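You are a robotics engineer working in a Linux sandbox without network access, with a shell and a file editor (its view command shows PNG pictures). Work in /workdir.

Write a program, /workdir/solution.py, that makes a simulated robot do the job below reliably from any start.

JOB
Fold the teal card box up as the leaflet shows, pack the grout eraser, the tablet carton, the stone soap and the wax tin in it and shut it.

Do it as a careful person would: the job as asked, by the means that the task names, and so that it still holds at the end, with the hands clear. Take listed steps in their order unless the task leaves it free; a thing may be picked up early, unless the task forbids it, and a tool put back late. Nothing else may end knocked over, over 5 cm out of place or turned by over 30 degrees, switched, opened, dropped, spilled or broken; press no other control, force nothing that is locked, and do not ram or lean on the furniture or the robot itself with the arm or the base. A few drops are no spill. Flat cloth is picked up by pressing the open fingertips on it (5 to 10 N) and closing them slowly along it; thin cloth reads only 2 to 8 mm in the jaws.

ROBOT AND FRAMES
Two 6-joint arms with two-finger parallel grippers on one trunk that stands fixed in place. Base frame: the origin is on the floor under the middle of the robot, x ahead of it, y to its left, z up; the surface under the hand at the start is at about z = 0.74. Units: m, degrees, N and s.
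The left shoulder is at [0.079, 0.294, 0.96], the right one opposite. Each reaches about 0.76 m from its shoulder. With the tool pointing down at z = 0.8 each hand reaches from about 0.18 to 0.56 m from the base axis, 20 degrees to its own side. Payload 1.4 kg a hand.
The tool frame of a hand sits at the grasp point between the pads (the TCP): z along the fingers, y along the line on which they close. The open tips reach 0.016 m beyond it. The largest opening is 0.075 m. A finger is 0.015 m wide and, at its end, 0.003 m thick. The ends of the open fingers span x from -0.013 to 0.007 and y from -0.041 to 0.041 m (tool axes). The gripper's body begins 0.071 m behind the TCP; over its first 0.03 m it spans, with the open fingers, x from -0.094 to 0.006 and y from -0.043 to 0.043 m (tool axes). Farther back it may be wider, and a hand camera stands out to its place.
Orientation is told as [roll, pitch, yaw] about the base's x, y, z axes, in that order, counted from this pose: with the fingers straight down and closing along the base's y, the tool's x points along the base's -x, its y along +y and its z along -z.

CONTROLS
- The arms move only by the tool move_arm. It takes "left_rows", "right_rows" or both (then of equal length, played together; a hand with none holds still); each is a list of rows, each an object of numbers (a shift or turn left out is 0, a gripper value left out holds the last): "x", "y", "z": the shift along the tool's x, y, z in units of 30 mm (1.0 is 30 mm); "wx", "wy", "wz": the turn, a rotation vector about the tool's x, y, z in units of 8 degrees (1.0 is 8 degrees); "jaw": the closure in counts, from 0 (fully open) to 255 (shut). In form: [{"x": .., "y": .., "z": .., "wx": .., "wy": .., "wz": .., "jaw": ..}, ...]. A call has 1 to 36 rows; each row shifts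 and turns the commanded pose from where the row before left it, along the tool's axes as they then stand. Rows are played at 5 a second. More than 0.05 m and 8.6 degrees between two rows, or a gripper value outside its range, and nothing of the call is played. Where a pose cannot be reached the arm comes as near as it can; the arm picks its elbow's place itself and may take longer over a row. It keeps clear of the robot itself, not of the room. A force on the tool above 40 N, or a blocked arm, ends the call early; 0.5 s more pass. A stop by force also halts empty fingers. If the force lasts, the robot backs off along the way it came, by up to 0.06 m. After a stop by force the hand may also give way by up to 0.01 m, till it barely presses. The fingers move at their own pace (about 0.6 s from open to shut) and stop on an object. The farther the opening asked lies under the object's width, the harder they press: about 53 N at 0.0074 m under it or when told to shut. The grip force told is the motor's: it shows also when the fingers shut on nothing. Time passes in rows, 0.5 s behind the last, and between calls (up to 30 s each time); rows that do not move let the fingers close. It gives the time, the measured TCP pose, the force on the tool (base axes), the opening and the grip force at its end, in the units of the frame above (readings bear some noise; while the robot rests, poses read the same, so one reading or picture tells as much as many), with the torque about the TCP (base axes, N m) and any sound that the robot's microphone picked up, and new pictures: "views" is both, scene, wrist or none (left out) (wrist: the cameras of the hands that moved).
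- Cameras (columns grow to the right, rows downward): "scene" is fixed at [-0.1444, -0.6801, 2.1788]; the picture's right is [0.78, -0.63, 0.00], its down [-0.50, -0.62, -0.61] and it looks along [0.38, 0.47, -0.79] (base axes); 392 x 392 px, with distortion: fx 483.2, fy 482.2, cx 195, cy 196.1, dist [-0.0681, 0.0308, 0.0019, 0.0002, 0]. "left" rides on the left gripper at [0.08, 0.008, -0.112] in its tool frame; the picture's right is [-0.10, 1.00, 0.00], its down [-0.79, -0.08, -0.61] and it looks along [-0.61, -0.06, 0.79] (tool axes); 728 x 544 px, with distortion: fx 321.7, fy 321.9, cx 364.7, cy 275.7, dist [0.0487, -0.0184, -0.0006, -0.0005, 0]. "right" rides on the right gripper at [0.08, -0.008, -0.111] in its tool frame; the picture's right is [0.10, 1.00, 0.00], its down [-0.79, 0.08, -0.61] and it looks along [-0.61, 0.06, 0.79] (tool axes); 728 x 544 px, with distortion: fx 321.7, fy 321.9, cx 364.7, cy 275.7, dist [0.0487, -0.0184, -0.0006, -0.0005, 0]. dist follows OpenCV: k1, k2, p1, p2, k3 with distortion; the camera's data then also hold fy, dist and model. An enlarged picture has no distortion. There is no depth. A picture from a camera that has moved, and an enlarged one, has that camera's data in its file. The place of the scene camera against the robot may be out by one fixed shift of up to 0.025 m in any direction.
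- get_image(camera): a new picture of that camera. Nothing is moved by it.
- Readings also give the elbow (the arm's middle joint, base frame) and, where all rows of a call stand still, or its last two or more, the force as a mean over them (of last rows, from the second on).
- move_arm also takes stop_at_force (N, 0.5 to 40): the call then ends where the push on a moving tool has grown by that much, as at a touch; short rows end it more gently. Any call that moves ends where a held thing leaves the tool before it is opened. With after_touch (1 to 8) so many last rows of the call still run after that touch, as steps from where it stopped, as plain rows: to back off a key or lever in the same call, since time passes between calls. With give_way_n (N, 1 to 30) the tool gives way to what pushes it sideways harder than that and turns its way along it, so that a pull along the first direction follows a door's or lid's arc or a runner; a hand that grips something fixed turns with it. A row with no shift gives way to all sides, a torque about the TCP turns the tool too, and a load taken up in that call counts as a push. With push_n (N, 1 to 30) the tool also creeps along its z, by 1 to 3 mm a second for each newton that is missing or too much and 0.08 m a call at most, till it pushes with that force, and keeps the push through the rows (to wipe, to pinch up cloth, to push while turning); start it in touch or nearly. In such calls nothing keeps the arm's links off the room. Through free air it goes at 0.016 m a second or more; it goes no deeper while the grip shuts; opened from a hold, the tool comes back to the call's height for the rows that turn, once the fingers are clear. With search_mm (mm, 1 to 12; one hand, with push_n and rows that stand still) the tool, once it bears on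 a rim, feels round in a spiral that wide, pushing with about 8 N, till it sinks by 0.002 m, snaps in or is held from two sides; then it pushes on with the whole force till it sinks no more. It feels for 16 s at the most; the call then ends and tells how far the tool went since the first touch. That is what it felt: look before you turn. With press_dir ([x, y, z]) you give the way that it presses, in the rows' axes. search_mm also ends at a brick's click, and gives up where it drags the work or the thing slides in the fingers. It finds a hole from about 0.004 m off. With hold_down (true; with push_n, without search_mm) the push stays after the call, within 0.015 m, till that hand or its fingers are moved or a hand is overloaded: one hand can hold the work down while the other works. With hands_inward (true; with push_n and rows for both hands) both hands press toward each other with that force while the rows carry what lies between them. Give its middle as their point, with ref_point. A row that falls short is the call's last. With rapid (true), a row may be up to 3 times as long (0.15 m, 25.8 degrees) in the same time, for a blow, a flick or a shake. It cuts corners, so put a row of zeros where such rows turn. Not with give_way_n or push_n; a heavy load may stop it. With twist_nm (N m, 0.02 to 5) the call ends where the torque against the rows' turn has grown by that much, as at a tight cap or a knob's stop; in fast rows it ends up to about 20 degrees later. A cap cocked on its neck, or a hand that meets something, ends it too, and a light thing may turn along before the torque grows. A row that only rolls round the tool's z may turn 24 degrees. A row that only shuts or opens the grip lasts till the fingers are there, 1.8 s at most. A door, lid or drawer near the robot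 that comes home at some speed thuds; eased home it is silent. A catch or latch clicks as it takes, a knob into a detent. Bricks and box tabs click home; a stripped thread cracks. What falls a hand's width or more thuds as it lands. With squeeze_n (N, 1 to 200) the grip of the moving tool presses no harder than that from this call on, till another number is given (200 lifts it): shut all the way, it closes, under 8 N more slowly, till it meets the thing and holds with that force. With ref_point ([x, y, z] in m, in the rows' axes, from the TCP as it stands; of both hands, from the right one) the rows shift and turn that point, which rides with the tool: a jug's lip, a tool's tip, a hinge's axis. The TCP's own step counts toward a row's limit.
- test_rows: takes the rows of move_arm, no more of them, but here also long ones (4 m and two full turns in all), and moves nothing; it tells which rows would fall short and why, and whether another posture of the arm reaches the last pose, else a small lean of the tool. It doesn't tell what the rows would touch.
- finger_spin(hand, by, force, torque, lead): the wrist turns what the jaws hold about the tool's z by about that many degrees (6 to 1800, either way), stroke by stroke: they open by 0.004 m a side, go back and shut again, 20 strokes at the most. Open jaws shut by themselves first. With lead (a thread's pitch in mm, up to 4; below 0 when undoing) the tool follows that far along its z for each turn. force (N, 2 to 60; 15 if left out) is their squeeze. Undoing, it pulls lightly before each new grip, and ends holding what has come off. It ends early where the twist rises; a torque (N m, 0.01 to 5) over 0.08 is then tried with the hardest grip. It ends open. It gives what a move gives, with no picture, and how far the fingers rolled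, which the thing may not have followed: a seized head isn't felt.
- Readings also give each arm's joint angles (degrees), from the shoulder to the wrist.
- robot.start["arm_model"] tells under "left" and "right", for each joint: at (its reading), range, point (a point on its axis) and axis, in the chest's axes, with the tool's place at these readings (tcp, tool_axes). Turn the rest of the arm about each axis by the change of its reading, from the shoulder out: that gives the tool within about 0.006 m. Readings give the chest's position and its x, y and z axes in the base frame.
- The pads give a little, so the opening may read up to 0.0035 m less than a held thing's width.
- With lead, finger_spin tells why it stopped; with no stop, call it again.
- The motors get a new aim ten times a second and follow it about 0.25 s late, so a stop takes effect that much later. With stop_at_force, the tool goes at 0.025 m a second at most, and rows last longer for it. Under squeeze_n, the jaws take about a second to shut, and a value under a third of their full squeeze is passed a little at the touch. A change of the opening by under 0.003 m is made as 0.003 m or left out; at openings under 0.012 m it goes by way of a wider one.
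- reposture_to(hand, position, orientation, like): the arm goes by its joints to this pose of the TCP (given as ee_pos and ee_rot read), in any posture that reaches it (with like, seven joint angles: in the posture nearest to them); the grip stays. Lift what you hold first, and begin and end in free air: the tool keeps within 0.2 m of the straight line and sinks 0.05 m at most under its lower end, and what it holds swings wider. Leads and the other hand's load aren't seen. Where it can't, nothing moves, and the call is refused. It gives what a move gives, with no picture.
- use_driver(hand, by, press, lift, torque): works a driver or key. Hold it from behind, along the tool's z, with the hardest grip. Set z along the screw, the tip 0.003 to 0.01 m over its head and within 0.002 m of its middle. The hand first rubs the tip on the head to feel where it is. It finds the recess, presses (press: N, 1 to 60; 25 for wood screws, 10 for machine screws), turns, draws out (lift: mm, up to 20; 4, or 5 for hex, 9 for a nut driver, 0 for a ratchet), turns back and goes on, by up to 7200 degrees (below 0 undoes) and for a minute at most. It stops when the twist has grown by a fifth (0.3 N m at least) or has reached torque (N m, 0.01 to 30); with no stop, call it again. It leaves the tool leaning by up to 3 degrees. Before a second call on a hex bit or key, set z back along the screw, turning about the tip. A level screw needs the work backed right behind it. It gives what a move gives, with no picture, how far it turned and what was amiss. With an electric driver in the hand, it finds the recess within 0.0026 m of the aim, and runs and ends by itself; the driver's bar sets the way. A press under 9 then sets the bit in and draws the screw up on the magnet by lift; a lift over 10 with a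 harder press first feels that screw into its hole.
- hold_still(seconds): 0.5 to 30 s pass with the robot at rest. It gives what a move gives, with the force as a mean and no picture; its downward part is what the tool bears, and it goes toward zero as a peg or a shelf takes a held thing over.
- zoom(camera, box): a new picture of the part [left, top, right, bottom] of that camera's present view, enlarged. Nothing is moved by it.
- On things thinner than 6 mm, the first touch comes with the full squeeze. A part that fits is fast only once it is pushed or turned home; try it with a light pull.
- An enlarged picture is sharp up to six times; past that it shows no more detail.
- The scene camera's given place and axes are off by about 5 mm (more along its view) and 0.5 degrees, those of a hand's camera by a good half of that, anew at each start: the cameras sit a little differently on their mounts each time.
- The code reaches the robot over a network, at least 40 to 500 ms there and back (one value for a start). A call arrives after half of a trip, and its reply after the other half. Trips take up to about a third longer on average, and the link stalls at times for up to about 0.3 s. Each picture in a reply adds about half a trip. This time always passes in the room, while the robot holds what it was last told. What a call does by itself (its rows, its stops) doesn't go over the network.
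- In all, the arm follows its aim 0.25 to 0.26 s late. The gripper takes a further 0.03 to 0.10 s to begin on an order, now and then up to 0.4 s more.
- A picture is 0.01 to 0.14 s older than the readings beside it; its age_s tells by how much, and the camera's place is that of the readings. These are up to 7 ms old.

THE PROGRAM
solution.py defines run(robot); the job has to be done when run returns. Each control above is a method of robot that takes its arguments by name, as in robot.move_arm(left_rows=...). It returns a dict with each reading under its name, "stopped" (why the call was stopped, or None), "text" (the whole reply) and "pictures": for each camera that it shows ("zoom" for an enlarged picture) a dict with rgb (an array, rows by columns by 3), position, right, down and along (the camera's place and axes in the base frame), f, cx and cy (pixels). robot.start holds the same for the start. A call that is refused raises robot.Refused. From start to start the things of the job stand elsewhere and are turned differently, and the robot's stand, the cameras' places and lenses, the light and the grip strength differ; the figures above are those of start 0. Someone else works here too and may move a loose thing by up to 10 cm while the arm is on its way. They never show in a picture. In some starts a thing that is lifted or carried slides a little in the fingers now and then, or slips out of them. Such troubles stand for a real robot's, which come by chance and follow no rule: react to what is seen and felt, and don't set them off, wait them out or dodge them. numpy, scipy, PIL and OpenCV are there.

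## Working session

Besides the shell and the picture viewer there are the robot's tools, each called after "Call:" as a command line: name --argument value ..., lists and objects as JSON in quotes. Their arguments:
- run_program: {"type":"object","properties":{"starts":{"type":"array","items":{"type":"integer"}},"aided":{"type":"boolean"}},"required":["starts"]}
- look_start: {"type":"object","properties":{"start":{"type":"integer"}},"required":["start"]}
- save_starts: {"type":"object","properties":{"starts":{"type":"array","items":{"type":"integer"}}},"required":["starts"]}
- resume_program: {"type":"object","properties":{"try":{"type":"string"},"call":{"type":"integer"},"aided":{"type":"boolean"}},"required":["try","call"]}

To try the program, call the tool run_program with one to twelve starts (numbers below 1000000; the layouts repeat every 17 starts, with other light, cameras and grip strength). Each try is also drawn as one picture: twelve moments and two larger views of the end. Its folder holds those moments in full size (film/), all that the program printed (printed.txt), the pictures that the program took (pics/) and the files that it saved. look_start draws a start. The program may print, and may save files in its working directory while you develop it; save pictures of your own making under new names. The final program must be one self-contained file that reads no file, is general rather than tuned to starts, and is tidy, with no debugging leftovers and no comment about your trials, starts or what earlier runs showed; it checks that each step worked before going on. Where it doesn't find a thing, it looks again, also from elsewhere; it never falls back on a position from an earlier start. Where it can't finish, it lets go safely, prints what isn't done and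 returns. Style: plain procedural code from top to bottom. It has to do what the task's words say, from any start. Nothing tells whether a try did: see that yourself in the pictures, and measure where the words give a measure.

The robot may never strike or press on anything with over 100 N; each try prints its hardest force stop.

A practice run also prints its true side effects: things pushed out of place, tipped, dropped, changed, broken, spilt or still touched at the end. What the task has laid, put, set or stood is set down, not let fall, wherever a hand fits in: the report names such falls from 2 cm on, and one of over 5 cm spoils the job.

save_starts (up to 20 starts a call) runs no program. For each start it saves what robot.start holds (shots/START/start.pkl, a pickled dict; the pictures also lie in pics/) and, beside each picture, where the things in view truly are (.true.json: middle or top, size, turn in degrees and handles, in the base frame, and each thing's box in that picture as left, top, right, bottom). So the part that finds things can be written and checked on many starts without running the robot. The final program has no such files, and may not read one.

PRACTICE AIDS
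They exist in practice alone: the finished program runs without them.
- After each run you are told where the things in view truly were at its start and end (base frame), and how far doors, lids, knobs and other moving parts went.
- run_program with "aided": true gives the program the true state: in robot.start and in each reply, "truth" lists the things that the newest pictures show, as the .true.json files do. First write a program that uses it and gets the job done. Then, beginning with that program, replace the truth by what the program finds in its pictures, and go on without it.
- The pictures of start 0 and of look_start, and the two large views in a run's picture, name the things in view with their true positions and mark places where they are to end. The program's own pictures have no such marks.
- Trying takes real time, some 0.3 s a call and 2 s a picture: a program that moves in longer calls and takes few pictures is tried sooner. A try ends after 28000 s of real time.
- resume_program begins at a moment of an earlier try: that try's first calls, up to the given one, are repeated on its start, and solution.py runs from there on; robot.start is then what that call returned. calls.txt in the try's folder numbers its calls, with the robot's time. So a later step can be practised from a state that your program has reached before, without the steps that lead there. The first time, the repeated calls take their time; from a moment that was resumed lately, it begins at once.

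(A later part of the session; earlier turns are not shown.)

```bash
cd /workdir && ls && ls src dev runs | head -120 && wc -l src/*.py dev/*.py
```

```text
__pycache__
dev
pics
runs
shots
solution.py
src
start0
dev:
cal1.py
cal2.py
cal3.py
cal4.py
devlib.py
dry.py
e1.py
e10.py
e11.py
e12.py
e13.py
e2.py
e3.py
e4.py
e5.py
e6.py
e7.py
e8.py
e9.py
f1.py
f2.py
f3.py
f4.py
f5.py
f6.py
f7.py
f8.py
fit0.py
fits.pkl
geo.py
gs.py
idk.py
kin.py
last.sh
lay.py
lib0.py
m.py
mk.sh
mont.py
o.png
o2.png
ortho.npy
ortho.py
rect.py
rs.py
scenes.png

runs:
002_start1
003_start7
004_start1
005_start1
006_start6
007_start6
008_start6
009_start6
010_start6
011_start6
012_start6
013_start6
014_start6
015_start6
016_start2
016_start6
016_start8
017_start6
018_start6
019_start6
020_start6
021_start6
022_start6
023_start6
024_start6
025_start6
026_start6
027_start6

src:
a_core.py
b_box.py
c_vision.py
  287 src/a_core.py
   77 src/b_box.py
   95 src/c_vision.py
   43 dev/cal1.py
   10 dev/cal2.py
   26 dev/cal3.py
   27 dev/cal4.py
   71 dev/devlib.py
   16 dev/dry.py
   28 dev/e1.py
   29 dev/e10.py
   22 dev/e11.py
   26 dev/e12.py
   20 dev/e13.py
   12 dev/e2.py
   18 dev/e3.py
   14 dev/e4.py
   17 dev/e5.py
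   20 dev/e6.py
   21 dev/e7.py
   25 dev/e8.py
   31 dev/e9.py
    9 dev/f1.py
   20 dev/f2.py
   22 dev/f3.py
    8 dev/f4.py
   17 dev/f5.py
   18 dev/f6.py
   17 dev/f7.py
   20 dev/f8.py
   56 dev/fit0.py
   14 dev/geo.py
   19 dev/gs.py
   12 dev/idk.py
   28 dev/kin.py
   19 dev/lay.py
  144 dev/lib0.py
   11 dev/m.py
   21 dev/mont.py
   24 dev/ortho.py
   26 dev/rect.py
    7 dev/rs.py
 1447 total
```

```bash
cd /workdir && cat src/a_core.py src/b_box.py
```

```text
from types import SimpleNamespace

import cv2
import numpy as np
from scipy.ndimage import map_coordinates
from scipy.optimize import least_squares
from scipy.spatial.transform import Rotation

# Lengths are in mm, forces in N and angles in degrees; only joint angles are in radians.
HANDS = ("left", "right")
OTHER = {"left": "right", "right": "left"}
SIDE = {"left": 1, "right": -1}
X, Y, Z = np.eye(3)
TIP = np.array([-1.5, 0.0, 16.0])
STIFFNESS = np.array([75, 75, 80, 15, 11, 10]) * 1000.0
FRICTION_LAG = np.radians([0.15, 0.8, 0.7, 0.4, 0.4, 0.4])
FLEX = np.array([0, 0.9, 0.5, 7.5, 0, 0]) * 1e-6
BACKLASH = np.radians([0, 0, 0, 0.15, 0.25, 0.25])
USUAL_ERRORS = np.r_[np.zeros(13), -0.7, np.zeros(3)]
ERROR_SPREAD = np.r_[0.5, 0.4, 0.5, 2, 1.5, 2.5, [0.22] * 3, [2.7] * 3, 0.3, 0.25, 10, 5, 2]

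world = SimpleNamespace()


class Trouble(Exception):
    """A step that could not be brought off."""


# ---------------------------------------------------------------- geometry

def vec(*v):
    return np.array(v, float)


def unit(v):
    return np.asarray(v, float) / np.linalg.norm(v)


def turn(rotation_vector):
    return cv2.Rodrigues(np.radians(np.asarray(rotation_vector, float)))[0]


def turn_of(R):
    return np.degrees(Rotation.from_matrix(R).as_rotvec())


def pose(R=np.eye(3), p=(0, 0, 0)):
    T = np.eye(4)
    T[:3, :3], T[:3, 3] = R, p
    return T


def apply(T, points):
    return np.asarray(points, float) @ T[:3, :3].T + T[:3, 3]


def inverse(T):
    return pose(T[:3, :3].T, -T[:3, :3].T @ T[:3, 3])


def about(point, rotation_vector):
    R = turn(rotation_vector)
    return pose(R, point - R @ point)


def nudge(six):
    return pose(turn(six[:3]), six[3:])


def tool(z, x):
    """Tool axes with the fingers along z and the camera's side toward x."""
    z = unit(z)
    x = unit(np.asarray(x, float) - z * np.dot(z, x))
    return np.stack([x, np.cross(z, x), z], 1)


def heading(angle):
    return vec(np.cos(np.radians(angle)), np.sin(np.radians(angle)), 0)


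# ---------------------------------------------------------------- arms

def make_arm(start, hand):
    model, used = start["arm_model"][hand], [0, 1, 3, 4, 5, 6]
    chest = pose(np.array(start["chest axes"]).T, np.array(start["chest position"]) * 1000)
    axes = np.array(model["axis"])[used] @ chest[:3, :3].T
    home = pose(Rotation.from_matrix(np.array(model["tool_axes"]).T).as_matrix(), np.array(model["tcp"]) * 1000)
    told = SimpleNamespace(zero=np.radians(model["at"])[used], limits=np.radians(model["range"])[used],
                           points=apply(chest, np.array(model["point"])[used] * 1000),
                           axes=axes / np.linalg.norm(axes, axis=1)[:, None], home=chest @ home)
    return SimpleNamespace(**vars(told), told=told, jaw=0.0)


def set_errors(arm, errors):
    """Make the arm's true chain from the told one: joint offsets, the camera's seat, the base's tilt and shift."""
    told = arm.told
    base = pose(p=errors[14:]) @ about(told.points[0], (*errors[12:14], 0))
    arm.zero, arm.camera = told.zero - np.radians(errors[:6]), arm.seat @ nudge(errors[6:12])
    arm.points, arm.axes, arm.home = apply(base, told.points), told.axes @ base[:3, :3].T, base @ told.home


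def chain(arm, q):
    """The tool's pose, and a point on each joint's axis with its direction."""
    R, t, points, axes = np.eye(3), np.zeros(3), np.empty((6, 3)), np.empty((6, 3))
    for i in range(6):
        points[i], axes[i] = R @ arm.points[i] + t, R @ arm.axes[i]
        R = R @ cv2.Rodrigues(arm.axes[i] * (q[i] - arm.zero[i]))[0]
        t = points[i] - R @ arm.points[i]
    return pose(R, t) @ arm.home, points, axes


def cross(a, b):
    return a[..., [1, 2, 0]] * b[..., [2, 0, 1]] - a[..., [2, 0, 1]] * b[..., [1, 2, 0]]


def solve_joints(arm, goal, q, rounds=40, margin=0.0):
    """Joint angles that bring the tool nearest to goal, and the miss that is left."""
    for _ in range(rounds):
        T, points, axes = chain(arm, q)
        miss = np.r_[goal[:3, 3] - T[:3, 3], 200 * cv2.Rodrigues(goal[:3, :3] @ T[:3, :3].T)[0].ravel()]
        if abs(miss).max() < 0.02:
            break
        J = np.hstack([cross(axes, T[:3, 3] - points), 200 * axes]).T
        step = np.linalg.solve(J.T @ J + 10 * np.eye(6), J.T @ miss)
        q = np.clip(q + step * min(1, 0.4 / abs(step).max()), arm.limits[:, 0] + margin, arm.limits[:, 1] - margin)
    return q, np.linalg.norm(miss)


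def sag(arm, q):
    """How far the links hang beyond the motors' readings under their own weight."""
    T, points, axes = chain(arm, q)
    torque = np.zeros(6)
    for mass, centre, last in ((0.9, points[1:3].mean(0), 1), (1.2, points[2:4].mean(0), 2),
                               (0.4, points[4], 3), (0.7, apply(T, (-40, 0, -130)), 5)):
        torque[:last + 1] += (cross(axes, centre - points) @ (-9.81 * mass * Z))[:last + 1]
    return FLEX * torque + BACKLASH * np.tanh(torque / 100)


def read_pose(hand):
    R = Rotation.from_euler("xyz", world.reply[hand + "_ee_rot"], degrees=True).as_matrix() @ np.diag([-1, 1, -1])
    return pose(R, np.array(world.reply[hand + "_ee_pos"]) * 1000)


def read_joints(hand):
    rough = np.radians(world.reply[hand + "_joint angles"])[[0, 1, 3, 4, 5, 6]]
    return solve_joints(world.arms[hand].told, read_pose(hand), rough, 3)[0]


def true_joints(hand):
    arm, q = world.arms[hand], read_joints(hand)
    return q + sag(arm, q)


def tool_pose(hand):
    return chain(world.arms[hand], true_joints(hand))[0]


def rebase(hand):
    """Take up planning from where the arm now rests."""
    arm = world.arms[hand]
    arm.command, arm.q, arm.trim = read_pose(hand), true_joints(hand), np.zeros(6)
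    arm.push, arm.lag = np.zeros(6), np.zeros(6)


def begin(robot):
    world.robot, world.reply = robot, robot.start
    world.arms = {hand: make_arm(robot.start, hand) for hand in HANDS}
    for hand, arm in world.arms.items():
        arm.seat = inverse(read_pose(hand)) @ camera_pose(robot.start["pictures"][hand])
        set_errors(arm, USUAL_ERRORS)
        rebase(hand)


# ---------------------------------------------------------------- motion

def way(p, R, force=(0, 0, 0), at=TIP, jaw=None, step=20, rows=1, moment=(0, 0, 0)):
    """A waypoint in the box's frame: the tool's point `at` goes to p and pushes there with `force`."""
    return SimpleNamespace(p=np.asarray(p, float), R=R, force=np.asarray(force, float), at=np.asarray(at, float),
                           jaw=jaw, step=step, rows=rows, moment=np.asarray(moment, float))


def trace(hand, ways, q, push, box):
    """Joint angles, joint loads and jaw orders, row by row, for straight runs through the waypoints."""
    arm, out, worst = world.arms[hand], [], 0.0
    for w in ways:
        T = chain(arm, q)[0]
        p0, p1, spin = apply(T, w.at), apply(box, w.p), turn_of(box[:3, :3] @ w.R @ T[:3, :3].T)
        n = int(np.ceil(max(w.rows, np.linalg.norm(p1 - p0) / w.step, np.linalg.norm(spin) / 7)))
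        before = push
        for s in np.arange(1, n + 1) / n:
            R, p = turn(spin * s) @ T[:3, :3], p0 + (p1 - p0) * s
            q, miss = solve_joints(arm, pose(R, p - R @ w.at), q)
            _, points, axes = chain(arm, q)
            load = cross(axes, p - points) @ box[:3, :3] @ w.force + axes @ box[:3, :3] @ w.moment
            push, worst = before * (1 - s) + load * s, max(worst, miss)
            out.append((q, push, w.jaw))
    return out, worst


def commands(hand, samples, reach, swing):
    """Rows that lead the soft joints through the samples, ahead by their friction and load."""
    arm, rows = world.arms[hand], []
    for q, push, jaw in samples:
        arm.lag = np.clip(arm.lag + (q - arm.q) / np.radians(0.15), -1, 1)
        arm.trim = arm.trim * np.exp(-abs(q - arm.q) / np.radians(4))
        arm.q, arm.push = q, push
        aim = q - sag(arm, q) + push / STIFFNESS + arm.lag * FRICTION_LAG + arm.trim
        goal = chain(arm.told, np.clip(aim, *arm.limits.T))[0]
        change = inverse(arm.command) @ goal
        shift, spin = change[:3, 3], turn_of(change[:3, :3])
        n = int(np.ceil(max(1, np.linalg.norm(shift) / reach, np.linalg.norm(spin) / swing)))
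        group = []
        for i in range(n):
            values = np.r_[turn(-spin * i / n) @ shift / n / 30, spin / n / 8]
            group.append(dict(zip(("x", "y", "z", "wx", "wy", "wz"), map(float, values))))
        if jaw is not None:
            arm.jaw = group[0]["jaw"] = float(np.clip(255 * (1 - jaw / 75), 0, 255))
        rows.append(group)
        arm.command = goal
    return rows


def play(samples, **options):
    """Play the hands' samples together; returns why they were stopped, if they were."""
    limits = (140, 24) if options.get("rapid") else (48, 8.3)
    groups = {hand: commands(hand, s, *limits) for hand, s in samples.items()}
    rows = {hand: [] for hand in groups}
    for i in range(max(map(len, groups.values()))):
        for hand in groups:
            rows[hand] += groups[hand][i] if i < len(groups[hand]) else []
        longest = max(map(len, rows.values()))
        for hand in groups:
            rows[hand] += [{"x": 0.0}] * (longest - len(rows[hand]))
    for i in range(0, longest, 36):
        world.reply = world.robot.move_arm(**{hand + "_rows": r[i:i + 36] for hand, r in rows.items()}, **options)
        if "out of reach" in world.reply["text"]:
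            world.reply["stopped"] = "out of reach"
        if world.reply["stopped"]:
            for hand in HANDS:
                rebase(hand)
            break
    return world.reply["stopped"]


def move(plans, **options):
    samples = {}
    for hand, ways in plans.items():
        arm = world.arms[hand]
        samples[hand], miss = trace(hand, ways, arm.q, arm.push, world.box)
        if miss > 8:
            raise Trouble(f"the {hand} hand can't reach")
    return play(samples, **options)


def settle(hand, within=1.2, at=TIP):
    """Work off what friction has left of the last move; only in free air."""
    arm = world.arms[hand]
    for _ in range(4):
        q = true_joints(hand)
        if np.linalg.norm(apply(chain(arm, q)[0], at) - apply(chain(arm, arm.q)[0], at)) < within:
            return
        short = arm.q - q
        matters = abs(short) > np.radians([0.05, 0.08, 0.08, 0.15, 0.15, 0.3])
        onward = matters & (short * arm.lag > 0)
        arm.trim = np.where(onward, arm.trim + 0.6 * short, np.where(matters, 0, arm.trim))
        arm.lag = np.where(matters & ~onward, np.sign(short), arm.lag)
        play({hand: [(arm.q, arm.push, None)] * 2})


def joint_run(hand, goal, jaw=None, pace=14):
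    """Samples of a straight run in joint space."""
    arm = world.arms[hand]
    n = int(np.ceil(max(1, (np.degrees(abs(goal - arm.q)) * (1.6, 1.6, 1.3, 1, 1, 0.7)).max() / pace)))
    return [(arm.q + (goal - arm.q) * s, arm.push * (1 - s), jaw) for s in np.arange(1, n + 1) / n]


def in_box(hand, at=TIP):
    """Where a point of the tool is, and the tool's axes, in the box's frame."""
    T = inverse(world.box) @ tool_pose(hand)
    return apply(T, at), T[:3, :3]


def finger(sign, opening=75.0):
    """The inner edge of one fingertip, in the tool's frame."""
    return TIP + sign * opening / 2 * Y


# ---------------------------------------------------------------- the box

CARD = 2.8


def mirrored(half):
    return half + [(-x, y) for x, y in half[::-1]]


def make_panels():
    """Each panel of the flat blank: its parent, a point on its crease, the crease's direction and its outline."""
    panels = {
        "floor": (None, None, None, mirrored([(86.5, -66.5), (86.5, 66.5)])),
        "front": ("floor", (0, -66.5), -X, mirrored([(88.3, -111.8), (88.3, -66.5)])),
        "top": ("front", (0, -111.8), -X, mirrored([(83.7, -118.4), (84, -111.8)])),
        "inner": ("top", (0, -118.4), -X, mirrored([(29.3, -161.6), (32.5, -164.6), (62.7, -164.6), (66, -161.6),
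                                                    (80.7, -161.6), (83.7, -118.4)])),
        "back": ("floor", (0, 66.5), X, mirrored([(86.5, 66.5), (86.5, 112)])),
        "lid": ("back", (0, 112), X, mirrored([(82.7, 112), (82.7, 234.5)])),
        "flap": ("lid", (0, 234.5), X, mirrored([(77, 234.5), (65.2, 270.8)])),
    }
    for s, mark in ((1, "+"), (-1, "-")):
        for name, parent, point, axis, outline in (
                ("side", "floor", (86.5, 0), -s * Y, [(86.5, -63.3), (131.4, -63.3), (131.4, 63.3), (86.5, 63.3)]),
                ("front ear", "side" + mark, (0, -63.3), -X,
                 [(90, -121.8), (119.5, -121.8), (129.6, -101.3), (129.6, -63.3), (90, -63.3)]),
                ("back ear", "side" + mark, (0, 63.3), X,
                 [(90, 63.3), (129.5, 63.3), (129.5, 95.2), (119.5, 115.3), (90, 115.3)]),
                ("wing", "lid", (82.2, 0), -s * Y, [(82.7, 118), (89.5, 119.8), (97, 125), (103.7, 132.2), (111.5, 144),
                                                    (118.7, 158.4), (118.7, 213), (82.7, 227.8)])):
            panels[name + mark] = (parent, (s * point[0], point[1]), axis, [(s * x, y) for x, y in outline][::s])
    return {name: SimpleNamespace(parent=parent, point=point and vec(*point, CARD / 2), axis=axis,
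                                  outline=np.array(outline, float))
            for name, (parent, point, axis, outline) in panels.items()}


PANELS = make_panels()
SLOTS = [np.array([(s * 29.3, -62.4), (s * 29.3, -57.5), (s * 66.1, -57.5), (s * 66.1, -62.4)][::s]) for s in (1, -1)]


def panel_poses(folds):
    poses = {"floor": np.eye(4)}
    for name, panel in PANELS.items():
        if panel.parent:
            poses[name] = poses[panel.parent] @ about(panel.point, panel.axis * folds.get(name, 0))
    return poses


def within(outline, points):
    """Which of the points lie within the outline."""
    a, b = outline[:, None], np.roll(outline, -1, 0)[:, None]
    x, y = points[..., 0].ravel(), points[..., 1].ravel()
    straddles = (a[..., 1] > y) != (b[..., 1] > y)
    beyond = x < a[..., 0] + (y - a[..., 1]) * (b[..., 0] - a[..., 0]) / (b[..., 1] - a[..., 1] + 1e-9)
    return ((straddles & beyond).sum(0) % 2 == 1).reshape(points.shape[:-1])


def rim(outline, spacing):
    """Points along an anticlockwise outline, with the outward direction at each."""
    points, outward = [], []
    for a, b in zip(outline, np.roll(outline, -1, 0)):
        length = np.linalg.norm(b - a)
        along = (b - a) / length
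        for s in np.arange(2.5, length - 2, spacing):
            points.append(a + along * s)
            outward.append((along[1], -along[0]))
    return np.array(points), np.array(outward)


def blank_rim():
    parts = [rim(outline, 3) for outline in [panel.outline for panel in PANELS.values()] + SLOTS]
    points, outward = map(np.vstack, zip(*parts))
    free = ~np.any([within(panel.outline, points + 4.5 * outward) for panel in PANELS.values()], 0)
    free[-len(parts[-1][0]) * 2:] = True
    return np.c_[points[free], np.full(free.sum(), CARD)], np.c_[outward[free], np.zeros(free.sum())]
```

```bash
cd /workdir && cat src/c_vision.py dev/devlib.py dev/f8.py
```

```text
# ---------------------------------------------------------------- pictures

def camera_pose(picture):
    R = Rotation.from_matrix(np.array([picture[k] for k in ("right", "down", "along")]).T).as_matrix()
    return pose(R, np.array(picture["position"]) * 1000)


def project(picture, points):
    """Pixels of points given in the camera's frame, and whether each is in the picture."""
    depth = np.maximum(points[..., 2], 1.0)
    x, y = points[..., 0] / depth, points[..., 1] / depth
    k1, k2, p1, p2, _ = picture.get("dist", np.zeros(5))
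    r = np.minimum(x * x + y * y, 2.6)
    s = 1 + k1 * r + k2 * r * r
    u = picture["f"] * (x * s + 2 * p1 * x * y + p2 * (r + 2 * x * x)) + picture["cx"]
    v = picture.get("fy", picture["f"]) * (y * s + p1 * (r + 2 * y * y) + 2 * p2 * x * y) + picture["cy"]
    rows, columns = picture["rgb"].shape[:2]
    return np.stack([u, v], -1), (depth > 20) & (u > 3) & (v > 3) & (u < columns - 4) & (v < rows - 4)


def sample(image, pixels, order=1):
    return map_coordinates(image, [pixels[..., 1], pixels[..., 0]], order=order, mode="nearest")


def take_shot(hand):
    """The picture in the last reply, with its colour maps and the arm's joints."""
    picture = world.reply["pictures"][hand]
    rgb = cv2.GaussianBlur(picture["rgb"].astype(np.float32), (0, 0), 0.8)
    colour, light = rgb[..., 1:].mean(-1) - rgb[..., 0], rgb.mean(-1)
    teal = colour / (light + 8)
    dark = cv2.morphologyEx(((teal < 0.3) & (light < 50)).astype(np.uint8), cv2.MORPH_OPEN, np.ones((5, 5)))
    return SimpleNamespace(hand=hand, picture=picture, colour=colour, light=light, teal=teal,
                           hidden=cv2.dilate(dark, np.ones((7, 7))), q=true_joints(hand))


def shot_pose(shot):
    arm = world.arms[shot.hand]
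    return chain(arm, shot.q)[0] @ arm.camera


def find_edges(shot, points, outward, along, width):
    """For model edge points in the camera's frame: the card's edge nearest to each across its line."""
    pixels, ok = project(shot.picture, points)
    tangent = project(shot.picture, points + 0.1 * along)[0] - pixels
    normal = tangent[:, ::-1] * (1, -1) / (np.linalg.norm(tangent, axis=1)[:, None] + 1e-9)
    normal *= np.sign(((project(shot.picture, points + 0.1 * outward)[0] - pixels) * normal).sum(1))[:, None]
    offsets = np.arange(-width - 2, width + 2.1, 0.5)
    line = pixels[:, None] + normal[:, None] * offsets[:, None]
    profile = sample(shot.colour, line) if width < 10 else 150 * np.clip(sample(shot.teal, line), 0.15, 0.5)
    drop, offsets = (profile[:, :-4] - profile[:, 4:]) * (1 - sample(shot.hidden, line, 0)[:, 2:-2]), offsets[2:-2]
    best = (drop * np.exp(-0.35 * (offsets / width) ** 2))[:, 1:-1].argmax(1) + 1
    a, b, c = (drop[np.arange(len(best)), best + k] for k in (-1, 0, 1))
    ok &= (b > 8) & (a > 0) & (c > 0) & (b >= a) & (b >= c)
    shift = offsets[best] + 0.25 * (a - c) / np.minimum(a - 2 * b + c, -1e-6)
    return pixels + normal * shift[:, None], normal, ok


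def fit_blank(shot, view):
    """Refine the flat blank's pose in the camera's frame; gives it, its weight matrix and the points that agree."""
    points, outward = blank_rim()
    for width in (45, 30, 20, 12, 6, 4, 3, 3):
        out = outward @ view[:3, :3].T
        found, normal, ok = find_edges(shot, apply(view, points), out, cross(out, view[:3, 2]), width)
        if ok.sum() < 40:
            return view, None, 0

        def misses(x):
            pixels = project(shot.picture, apply(nudge(x) @ view, points[ok]))[0]
            return np.r_[((pixels - found[ok]) * normal[ok]).sum(1), x / (3, 3, 3, 10, 10, 10) * width / 4]

        fit = least_squares(misses, np.zeros(6), loss="cauchy", f_scale=max(width / 8, 0.4))
        view = nudge(fit.x) @ view
    spread = np.linalg.inv(fit.jac.T @ fit.jac) * 2.0 + np.diag(vec(0.1, 0.1, 0.1, 0.4, 0.4, 0.4) ** 2)
    return view, np.linalg.cholesky(np.linalg.inv(spread)).T, (abs(fit.fun[:-6]) < 1).sum()


def calibrate(sightings):
    """Fit the joints' offsets, the cameras' seats and the blank's place to all sightings of the flat blank."""
    box, prior = world.box, np.r_[ERROR_SPREAD, ERROR_SPREAD, 30, 100, 100]

    def misses(x):
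        for hand, errors in zip(HANDS, (x[:17], x[17:34])):
            set_errors(world.arms[hand], USUAL_ERRORS + errors)
        world.box = box @ nudge((0, 0, *x[34:], 0))
        out = []
        for shot, view, weight in sightings:
            error = inverse(shot_pose(shot)) @ world.box @ inverse(view)
            out.append(weight @ np.r_[np.degrees(cv2.Rodrigues(error[:3, :3])[0].ravel()), error[:3, 3]])
        return np.concatenate(out + [x / prior])

    fit = least_squares(misses, np.zeros(37), loss="soft_l1", f_scale=2, x_scale=prior)
    world.errors = fit.x
    return misses(fit.x)[:-37].reshape(-1, 6)


# ---- dev helpers
import pickle, time, builtins
np.set_printoptions(precision=1,suppress=True,linewidth=220)
def log(*a,**k):
    with open('log.txt','a') as f: builtins.print(*a,file=f)
class Wrap:
    def __init__(s,robot,n=0): s._r=robot; s.n=n; s.start=robot.start; s.Refused=robot.Refused; s.t0=time.time()
    def __getattr__(s,name):
        f=getattr(s._r,name)
        def g(**kw):
            r=f(**kw); s.n+=1
            x=[l for l in r.get('text','').split('\n') if l and not l.startswith(('t:','left_','right_','chest','left joints allow','right joints allow','truth','stops so far'))]
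            if x and name!='get_image': log('   TEXT',' / '.join(x)[:420])
            for t in r.get('truth',[]): world.truth[t['name'].replace('teal card box ','')]=t|{'n':s.n}
            return r
        return g
SHORT={'left side':'side-','right side':'side+','left front ear':'front ear-','right front ear':'front ear+','left back ear':'back ear-','right back ear':'back ear+','front wall':'front','wall top':'top','inner wall':'inner','back wall':'back','lid':'lid'}
def tname(n):
    if n in SHORT: return SHORT[n]
    if 'wing' in n: return 'wing-' if 'left' in n else 'wing+'
    return 'flap' if 'flap' in n else n
def tfolds(): return {tname(n):t['now'] for n,t in world.truth.items() if 'now' in t}
def tbox():
    b=world.truth['teal card box']; return pose(turn([0,0,b['yaw']]),[b['centre'][0]*1000,b['centre'][1]*1000,740])
def tstate():
    b=world.truth['teal card box']; d=inverse(world.box)@world.gauge@tbox() if hasattr(world,'gauge') else np.eye(4)
    return f"box{d[:2,3].round()} {turn_of(d[:3,:3])[2]:.0f} z{b['centre'][2]*1000-741:.0f} t{b['tilt']} "+' '.join(f"{tname(n).replace('front ear','fe').replace('back ear','be')}:{t['now']:.0f}{'' if t['n']==world.robot.n else '?'}" for n,t in sorted(world.truth.items()) if 'now' in t and abs(t['now'])>0.5)
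def sync(): world.box=world.gauge@tbox()
def dev_begin(robot):
    world.truth={t['name'].replace('teal card box ',''):t|{'n':0} for t in robot.start.get('truth',[])}; begin(Wrap(robot))
def ckpt(name):
    log('CKPT',name,world.robot.n,'t',world.reply['t'],'real',round(time.time()-world.robot.t0))
    pickle.dump({k:v for k,v in vars(world).items() if k!='robot'}|{'n':world.robot.n},open(f'ck_{name}.pkl','wb'))
def restore(robot,f):
    d=pickle.load(open('/workdir/runs/'+f,'rb')); world.robot=Wrap(robot,d.pop('n')); vars(world).update(d)
def mv(tag='',_kw={},**plans):
    st=move({{'l':'left','r':'right'}.get(h,h):w if isinstance(w,list) else [w] for h,w in plans.items()},**_kw); s=''
    for h,w in plans.items():
        h={'l':'left','r':'right'}.get(h,h); w=w[-1] if isinstance(w,list) else w; p,R=in_box(h,w.at)
        s+=f"{h[0]} {w.p.round()} e{p-w.p} r{turn_of(R@w.R.T).round()} F{(world.box[:3,:3].T@world.reply[h+'_force']).round()} w{world.reply[h+'_opening']*1000:.0f} ".replace('. ',' ').replace('.]',']')
    log(world.robot.n,tag,' '.join(s.split()),st or '','|',tstate()); return st
def pic(*cams):
    for c in cams: world.reply=world.reply|world.robot.get_image(camera=c)
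HULL=np.array([[4,0,16],[-7,0,16],[7,66,-60],[7,-66,-60],[-97,66,-60],[-97,-66,-60],[105,20,-115],[105,-20,-115],[90,20,-100],[90,-20,-100],[-75,30,-200],[-75,-30,-200],[0,41,16],[0,-41,16]],float)
def park_q(h): return solve_joints(world.arms[h],pose(tool(-Z,-heading(SIDE[h]*10)),[260,SIDE[h]*400,980]),world.arms[h].zero)[0]
def park(*hs): play({h:joint_run(h,park_q(h)) for h in hs},rapid=True)
def goto(h,w,**kw):
    a=world.arms[h]; R=world.box[:3,:3]@w.R; q,e=solve_joints(a,pose(R,apply(world.box,w.p)-R@w.at),a.zero,80)
    if e>1: log('GOTO unreachable',h,e)
    return play({h:joint_run(h,q,w.jaw)},rapid=True,**kw)
def dev_calibrate(n=7):
    world.box=tbox(); rng=np.random.default_rng(1); S=[]; world.ks=[]
    for h in HANDS:
        park(OTHER[h]); a=world.arms[h]; Q=[]
        while len(Q)<n:
            R=turn([*rng.uniform(-45,45,2),0])@tool(-Z,-heading(-110+220*len(Q)/(n-1)+rng.uniform(-20,20))); al=R@a.seat[:3,2]
            if al[2]>-0.6: continue
            p=apply(world.box,[rng.uniform(-60,60),rng.uniform(-60,130),0])-al*rng.uniform(200,330)-R@a.seat[:3,3]
            q0=Q[-1] if Q else a.q; q,e=solve_joints(a,pose(R,p),a.zero,60,0.1)
            if e>0.1: continue
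            H=np.vstack([apply(chain(a,q0+(q-q0)*s)[0],HULL) for s in np.linspace(0,1,10)[1:]])
            if H[:,2].min()>790 and H[:,0].max()<590 and H[:,0].min()>150: Q.append(q)
        for q in Q:
            play({h:joint_run(h,q,0)+[(q,np.zeros(6),None)]},rapid=True,views='wrist'); s=take_shot(h)
            view,W,k=fit_blank(s,inverse(shot_pose(s))@world.box); world.ks.append(int(k))
            if k>80: S.append((s,view,W))
    r=calibrate(S); log('cal res',world.ks,r.std(0),abs(r).max(1)); world.gauge=world.box@inverse(tbox()); log('gauge',turn_of(world.gauge[:3,:3]),world.box[:3,3]-tbox()[:3,3])
    log(world.errors[:17]); log(world.errors[17:])
    park('right')
def st(h,tag=''):
    a=world.arms[h]; n=world.robot.n; settle(h); log('settle',h,world.robot.n-n,world.box[:3,:3].T@(apply(tool_pose(h),TIP)-apply(chain(a,a.q)[0],TIP)),np.degrees(a.trim))
def stroke(h,hinge,out,L,th0,ths,press=20,tx=None,d=26,sq=4,rmax=32,name='side+'):
    sync(); H=vec(*hinge,0); ax=np.cross(out,Z); R0=tool(-Z,tx); sg=int(np.sign(R0[:,1]@out)); Rr=lambda r: turn(ax*r)@R0; A=H-out*d+Z*2.8
    v=lambda th: vec(d+L*np.cos(np.radians(th))+1.4*np.sin(np.radians(th)),L*np.sin(np.radians(th))-1.4-1.4*np.cos(np.radians(th)))
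    mv(**{h:[way(A+Z*45,Rr(0),at=finger(-sg),jaw=75),way(A+Z*4,Rr(0),at=finger(-sg),step=12),way(A,Rr(0),(0,0,-press),at=finger(-sg),rows=3)]})
    e0=v(th0)[1]
    for th in ths:
        u=v(th); rho=min(rmax,np.degrees(np.arctan2(u[1],u[0])-np.arcsin(e0/np.linalg.norm(u)))); w=u@heading(rho)[:2]; s=sq*np.clip((75-(th-rho))/50,0,1)
        move({h:[way(A,Rr(rho),(0,0,-press),at=finger(-sg,w),jaw=w-s)]}); o=world.reply[h+'_opening']*1000
        log(th,f'rho {rho:.0f} cmd {w-s:.1f} o {o:.1f} g',world.reply[h+'_gripper_force'],in_box(h,finger(-sg,o))[0],(world.box[:3,:3].T@world.reply[h+'_force']).round(),tstate())
    w2=min(75,w+25)
    mv('open',**{h:[way(A,Rr(rho),(0,0,-8),at=finger(-sg,w2),jaw=w2,rows=2),way(A,Rr(0),(0,0,-5),at=finger(-sg),jaw=75)]})
    return tfolds()[name]
def run(robot):
    restore(robot,'026_start6/ck_b.pkl')
    a=stroke('left',(86.5,-20),X,45,16,(16,30,45,55,65),tx=-Y)
    a=stroke('left',(86.5,-20),X,45,a,(a,50,62,75,87,100),tx=-Y)
    a=stroke('left',(86.5,-20),X,45,a,(a,90,100,110,120),tx=-Y)
    world.reply=world.robot.hold_still(seconds=5); log(tstate())
    mv(l=way((80,-20,80),tool(-Z,-Y))); pic('left')
    ckpt('c')
```

View /workdir/start0/pics/000_left.png

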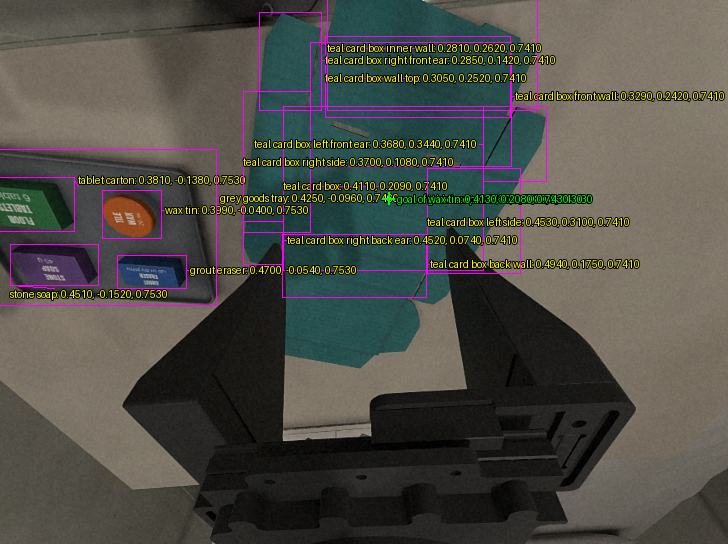

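View /workdir/start0/pics/000_scene.png

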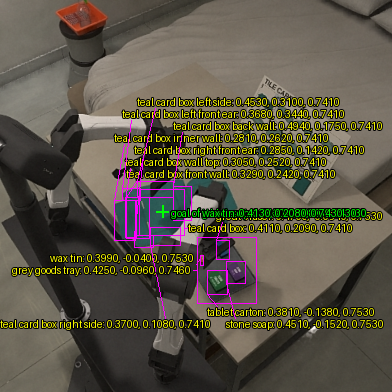

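```bash
cd /workdir && cat dev/f7.py dev/dry.py dev/last.sh dev/mk.sh dev/m.py; cat runs/027_start6/log.txt | cut -c1-220; ls pics runs/027_start6 runs/027_start6/pics; cat runs/027_start6/printed.txt | tail -5
```

```text
def pinch(h,hinge,out,L,ths,press=14,tx=None,slide=2.5,sq=2,pitch=0):
    sync(); H=vec(*hinge,0); ax=np.cross(out,Z); R0=turn(out*pitch)@tool(-Z,tx); sg=int(np.sign(R0[:,1]@out)); Rr=lambda r: turn(ax*r)@R0; B=finger(sg,75)
    goto(h,way(H+out*(L+3)+Z*20,Rr(-3),at=B,jaw=75))
    mv(**{h:[way(H+out*(L+3)+Z*5,Rr(-3),at=B),way(H+out*(L+3),Rr(-3),(0,0,-5),at=B,step=3),way(H+out*(L+3-37.5)+Z*1.4,Rr(-2.2),(0,0,-press*0.6),rows=2),way(H+out*(L-34)+Z*1.4,Rr(-2.4),(0,0,-press*0.6),jaw=68,rows=3)]})
    a=68-L; 
    for th in ths:
        a-=slide
        e=vec(a+L*np.cos(np.radians(th)),L*np.sin(np.radians(th))-2.8); w=np.linalg.norm(e); rho=np.degrees(np.arctan2(e[1],e[0]))
        move({h:[way(H-out*a+Z*2.8,Rr(rho),(0,0,-press),at=finger(-sg,w),jaw=w-sq)]}); o=world.reply[h+'_opening']*1000
        log(th,f'cmd {w-sq:.1f} o {o:.1f} g',world.reply[h+'_gripper_force'],in_box(h,finger(sg,o))[0],in_box(h,finger(-sg,o))[0],(world.box[:3,:3].T@world.reply[h+'_force']).round(),tstate())
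        if th>10 and tfolds()['side+']<th/2: break
    mv('open',**{h:[way(H-out*a+Z*2.8,Rr(rho),(0,0,-3),at=finger(-sg,w),rows=2),way(H-out*a+Z*8,Rr(rho),at=finger(-sg,w)),way(H-out*a+Z*30,Rr(rho/2),at=finger(-sg,75),jaw=75)]})
    return tfolds()['side+']>5
def run(robot):
    restore(robot,'018_start6/ck_cal.pkl')
    pinch('left',(86.5,-20),X,45,(-2,4,10,15,20,25,30,36,42),press=26,tx=-Y,slide=2.9) or pinch('left',(86.5,-20),X,45,(-2,4,10,15,20,25,30,36,42),press=26,tx=-Y,slide=0,sq=5)
    ckpt('b')
"""kinematic dry run: python3 dev/dry.py [start.pkl]; the robot goes exactly where it is told"""
import sys,pickle,runpy,os,numpy as np
os.makedirs('/tmp/dry',exist_ok=True); os.chdir('/tmp/dry'); open('log.txt','w')
M=runpy.run_path('/workdir/solution.py'); G=M['run'].__globals__; w=G['world']
class R:
    start=None; Refused=Exception
    def move_arm(s,**k):
        r=dict(w.reply); r['stopped']=None; r.pop('truth',None)
        for h in G['HANDS']:
            a=w.arms[h]; q=a.q-G['sag'](a,a.q); T=G['chain'](a.told,q)[0]
            r[h+'_ee_pos']=T[:3,3]/1000; r[h+'_ee_rot']=G['Rotation'].from_matrix(T[:3,:3]@np.diag([-1,1,-1])).as_euler('xyz',degrees=True)
            r[h+'_joint angles']=np.insert(np.degrees(q),2,0); r[h+'_opening']=0.075*(1-a.jaw/255)
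            if h+'_rows' in k: print(h[0],np.degrees(q).round().astype(int),end=' ')
        print(); return r
    def __getattr__(s,n): return lambda **k: {k:v for k,v in w.reply.items() if k!='truth'}
M['run'](R())
R=$(ls -d /workdir/runs/* | tail -1); date; echo $R; cat $R/log.txt | cut -c1-${1:-220}
#!/bin/bash
cd /workdir; cat src/[a-y]_*.py dev/devlib.py "$@" > solution.py; python3 -m py_compile solution.py
import sys, numpy as np
from PIL import Image
# usage: m.py out cols scale files...
out,cols,sc=sys.argv[1],int(sys.argv[2]),float(sys.argv[3])
ims=[Image.open(f).convert('RGB') for f in sys.argv[4:]]
ims=[i.resize((int(i.width*sc),int(i.height*sc)),Image.LANCZOS) for i in ims]
w=max(i.width for i in ims);h=max(i.height for i in ims)
rows=(len(ims)+cols-1)//cols
M=Image.new('RGB',(w*cols,h*rows))
for k,i in enumerate(ims): M.paste(i,((k%cols)*w,(k//cols)*h))
M.save(out)
37  l [ 60 -20 3] e[ 0.4 1.6 -1.6] r[0 0 0] F[-0 -1 23] w75  | box[0. 0.] -0 z0 t0 front:1 side+:16
16 rho -0 cmd 65.6 o 67.6 g 11.2 [ 60.5 -17.3   1.7] [ 2.  3. 20.] box[0. 0.] -0 z0 t0 front:1 side+:16
30 rho 9 cmd 63.9 o 63.7 g 1.4 [ 62.2 -16.9   1.8] [ 0.  3. 20.] box[0. 0.] -0 z0 t0 front:1 side+:30
45 rho 18 cmd 61.2 o 60.6 g 1.2 [ 62.4 -16.7   1.8] [ 1.  2. 21.] box[0. 0.] -0 z0 t0 front:1 side+:41
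55 rho 24 cmd 59.0 o 60.6 g 0.1 [ 62.1 -16.7   1.5] [-0.  2. 21.] box[0. 0.] -0 z0 t0 front:1 side+:44
65 rho 31 cmd 56.4 o 55.4 g 0.0 [ 64.1 -15.9   1.3] [ 1.  0. 20.] box[-4.  1.] -0 z0 t0 front:1 side+:18
43 open l [ 60 -20 3] e[5.7 4.6 0.2] r[ 1 -1 -0] F[-1 -4 6] w75  | box[-4.  1.] -0 z0 t0 front:1 side+:18
44  l [ 60 -20 3] e[ 2.5 1.1 -1.7] r[ 0 0 -0] F[-0 -1 24] w75  | box[0. 0.] -1 z0 t0 front:1 side+:18
18.5 rho 0 cmd 65.1 o 65.5 g 0.0 [ 63.2 -18.8   1.5] [ 2.  3. 20.] box[0. 0.] -1 z0 t0 front:1 side+:18
50 rho 20 cmd 60.0 o 60.3 g 0.0 [ 63.9 -17.9   1.2] [ 0.  1. 22.] box[-0.  1.] -1 z0 t0 front:1 side+:36
62 rho 27 cmd 57.0 o 56.9 g 0.1 [ 65.6 -17.7   1.4] [ 0.  2. 22.] box[-1.  1.] -1 z0 t0 front:1 side+:43
75 rho 32 cmd 52.6 o 52.0 g 0.1 [ 67.  -17.2   1.1] [ 0. -0. 19.] box[-4.  2.] -1 z0 t0 front:1 side+:19
87 rho 32 cmd 46.7 o 45.8 g 0.0 [ 67.7 -17.    0.8] [ 0. -1. 21.] box[-3.  1.] -1 z0 t0 front:1 side+:19
100 rho 32 cmd 38.9 o 37.7 g 0.1 [ 68.3 -16.9   0.7] [ 1. -1. 23.] box[-3.  1.] -1 z0 t0 front:1 side+:19
51 open l [ 60 -20 3] e[10 3.8 0.2] r[ 1 -2 0] F[-2 -5 7] w75  | box[-3.  1.] -1 z0 t0 front:1 side+:19
52  l [ 60 -20 3] e[ 2.5 0.7 -1.6] r[ 0 0 -1] F[ 0 -0 23] w75  | box[-0.  1.] 0 z0 t0 front:1 side+:19
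19.4 rho 0 cmd 64.9 o 64.7 g 0.1 [ 63.5 -19.2   1.5] [ 1.  0. 20.] box[0. 0.] 0 z0 t0 front:1 side+:19
90 rho 32 cmd 45.0 o 44.5 g 0.1 [ 71.8 -17.6   1. ] [ 3.  1. 20.] box[-5.  1.] 0 z0 t0 front:1 side+:57
100 rho 32 cmd 38.9 o 40.3 g 5.4 [ 74.1 -17.1   1. ] [ 3.  0. 20.] box[-9.  3.] -1 z0 t0 front:1 side+:53
110 rho 32 cmd 32.0 o 35.6 g 23.0 [ 75.5 -17.2   4.1] [ 2. -1. 24.] box[-10.   2.] -1 z0 t0 front:1 side+:56
120 rho 32 cmd 24.3 o 29.1 g 29.4 [ 76.6 -18.6   8.4] [ 2. -0. 26.] box[-10.   3.] -1 z0 t0 front:1 side+:61
58 open l [ 60 -20 3] e[8.9 4.5 0.1] r[ 1 -2 0] F[-1 -3 6] w75  | box[-14.   3.] -1 z0 t0 front:1 wing+:1 side+:28
box[-14.   3.] -1 z0 t0 front:1 wing+:1 side+:28
60  l [ 80 -20 80] e[ 1.9 1.7 -5.8] r[ 1 -0 -0] F[-2 -3 -1] w75  | box[-15.   4.] -1 z1 t0 front:1 wing+:1 side+:28
CKPT c 61 t 110.8 real 92
pics:

runs/027_start6:
calls.txt
ck_c.pkl
film
film.png
log.txt
pics
printed.txt
solution.py

runs/027_start6/pics:
082_left.json
082_left.png
```

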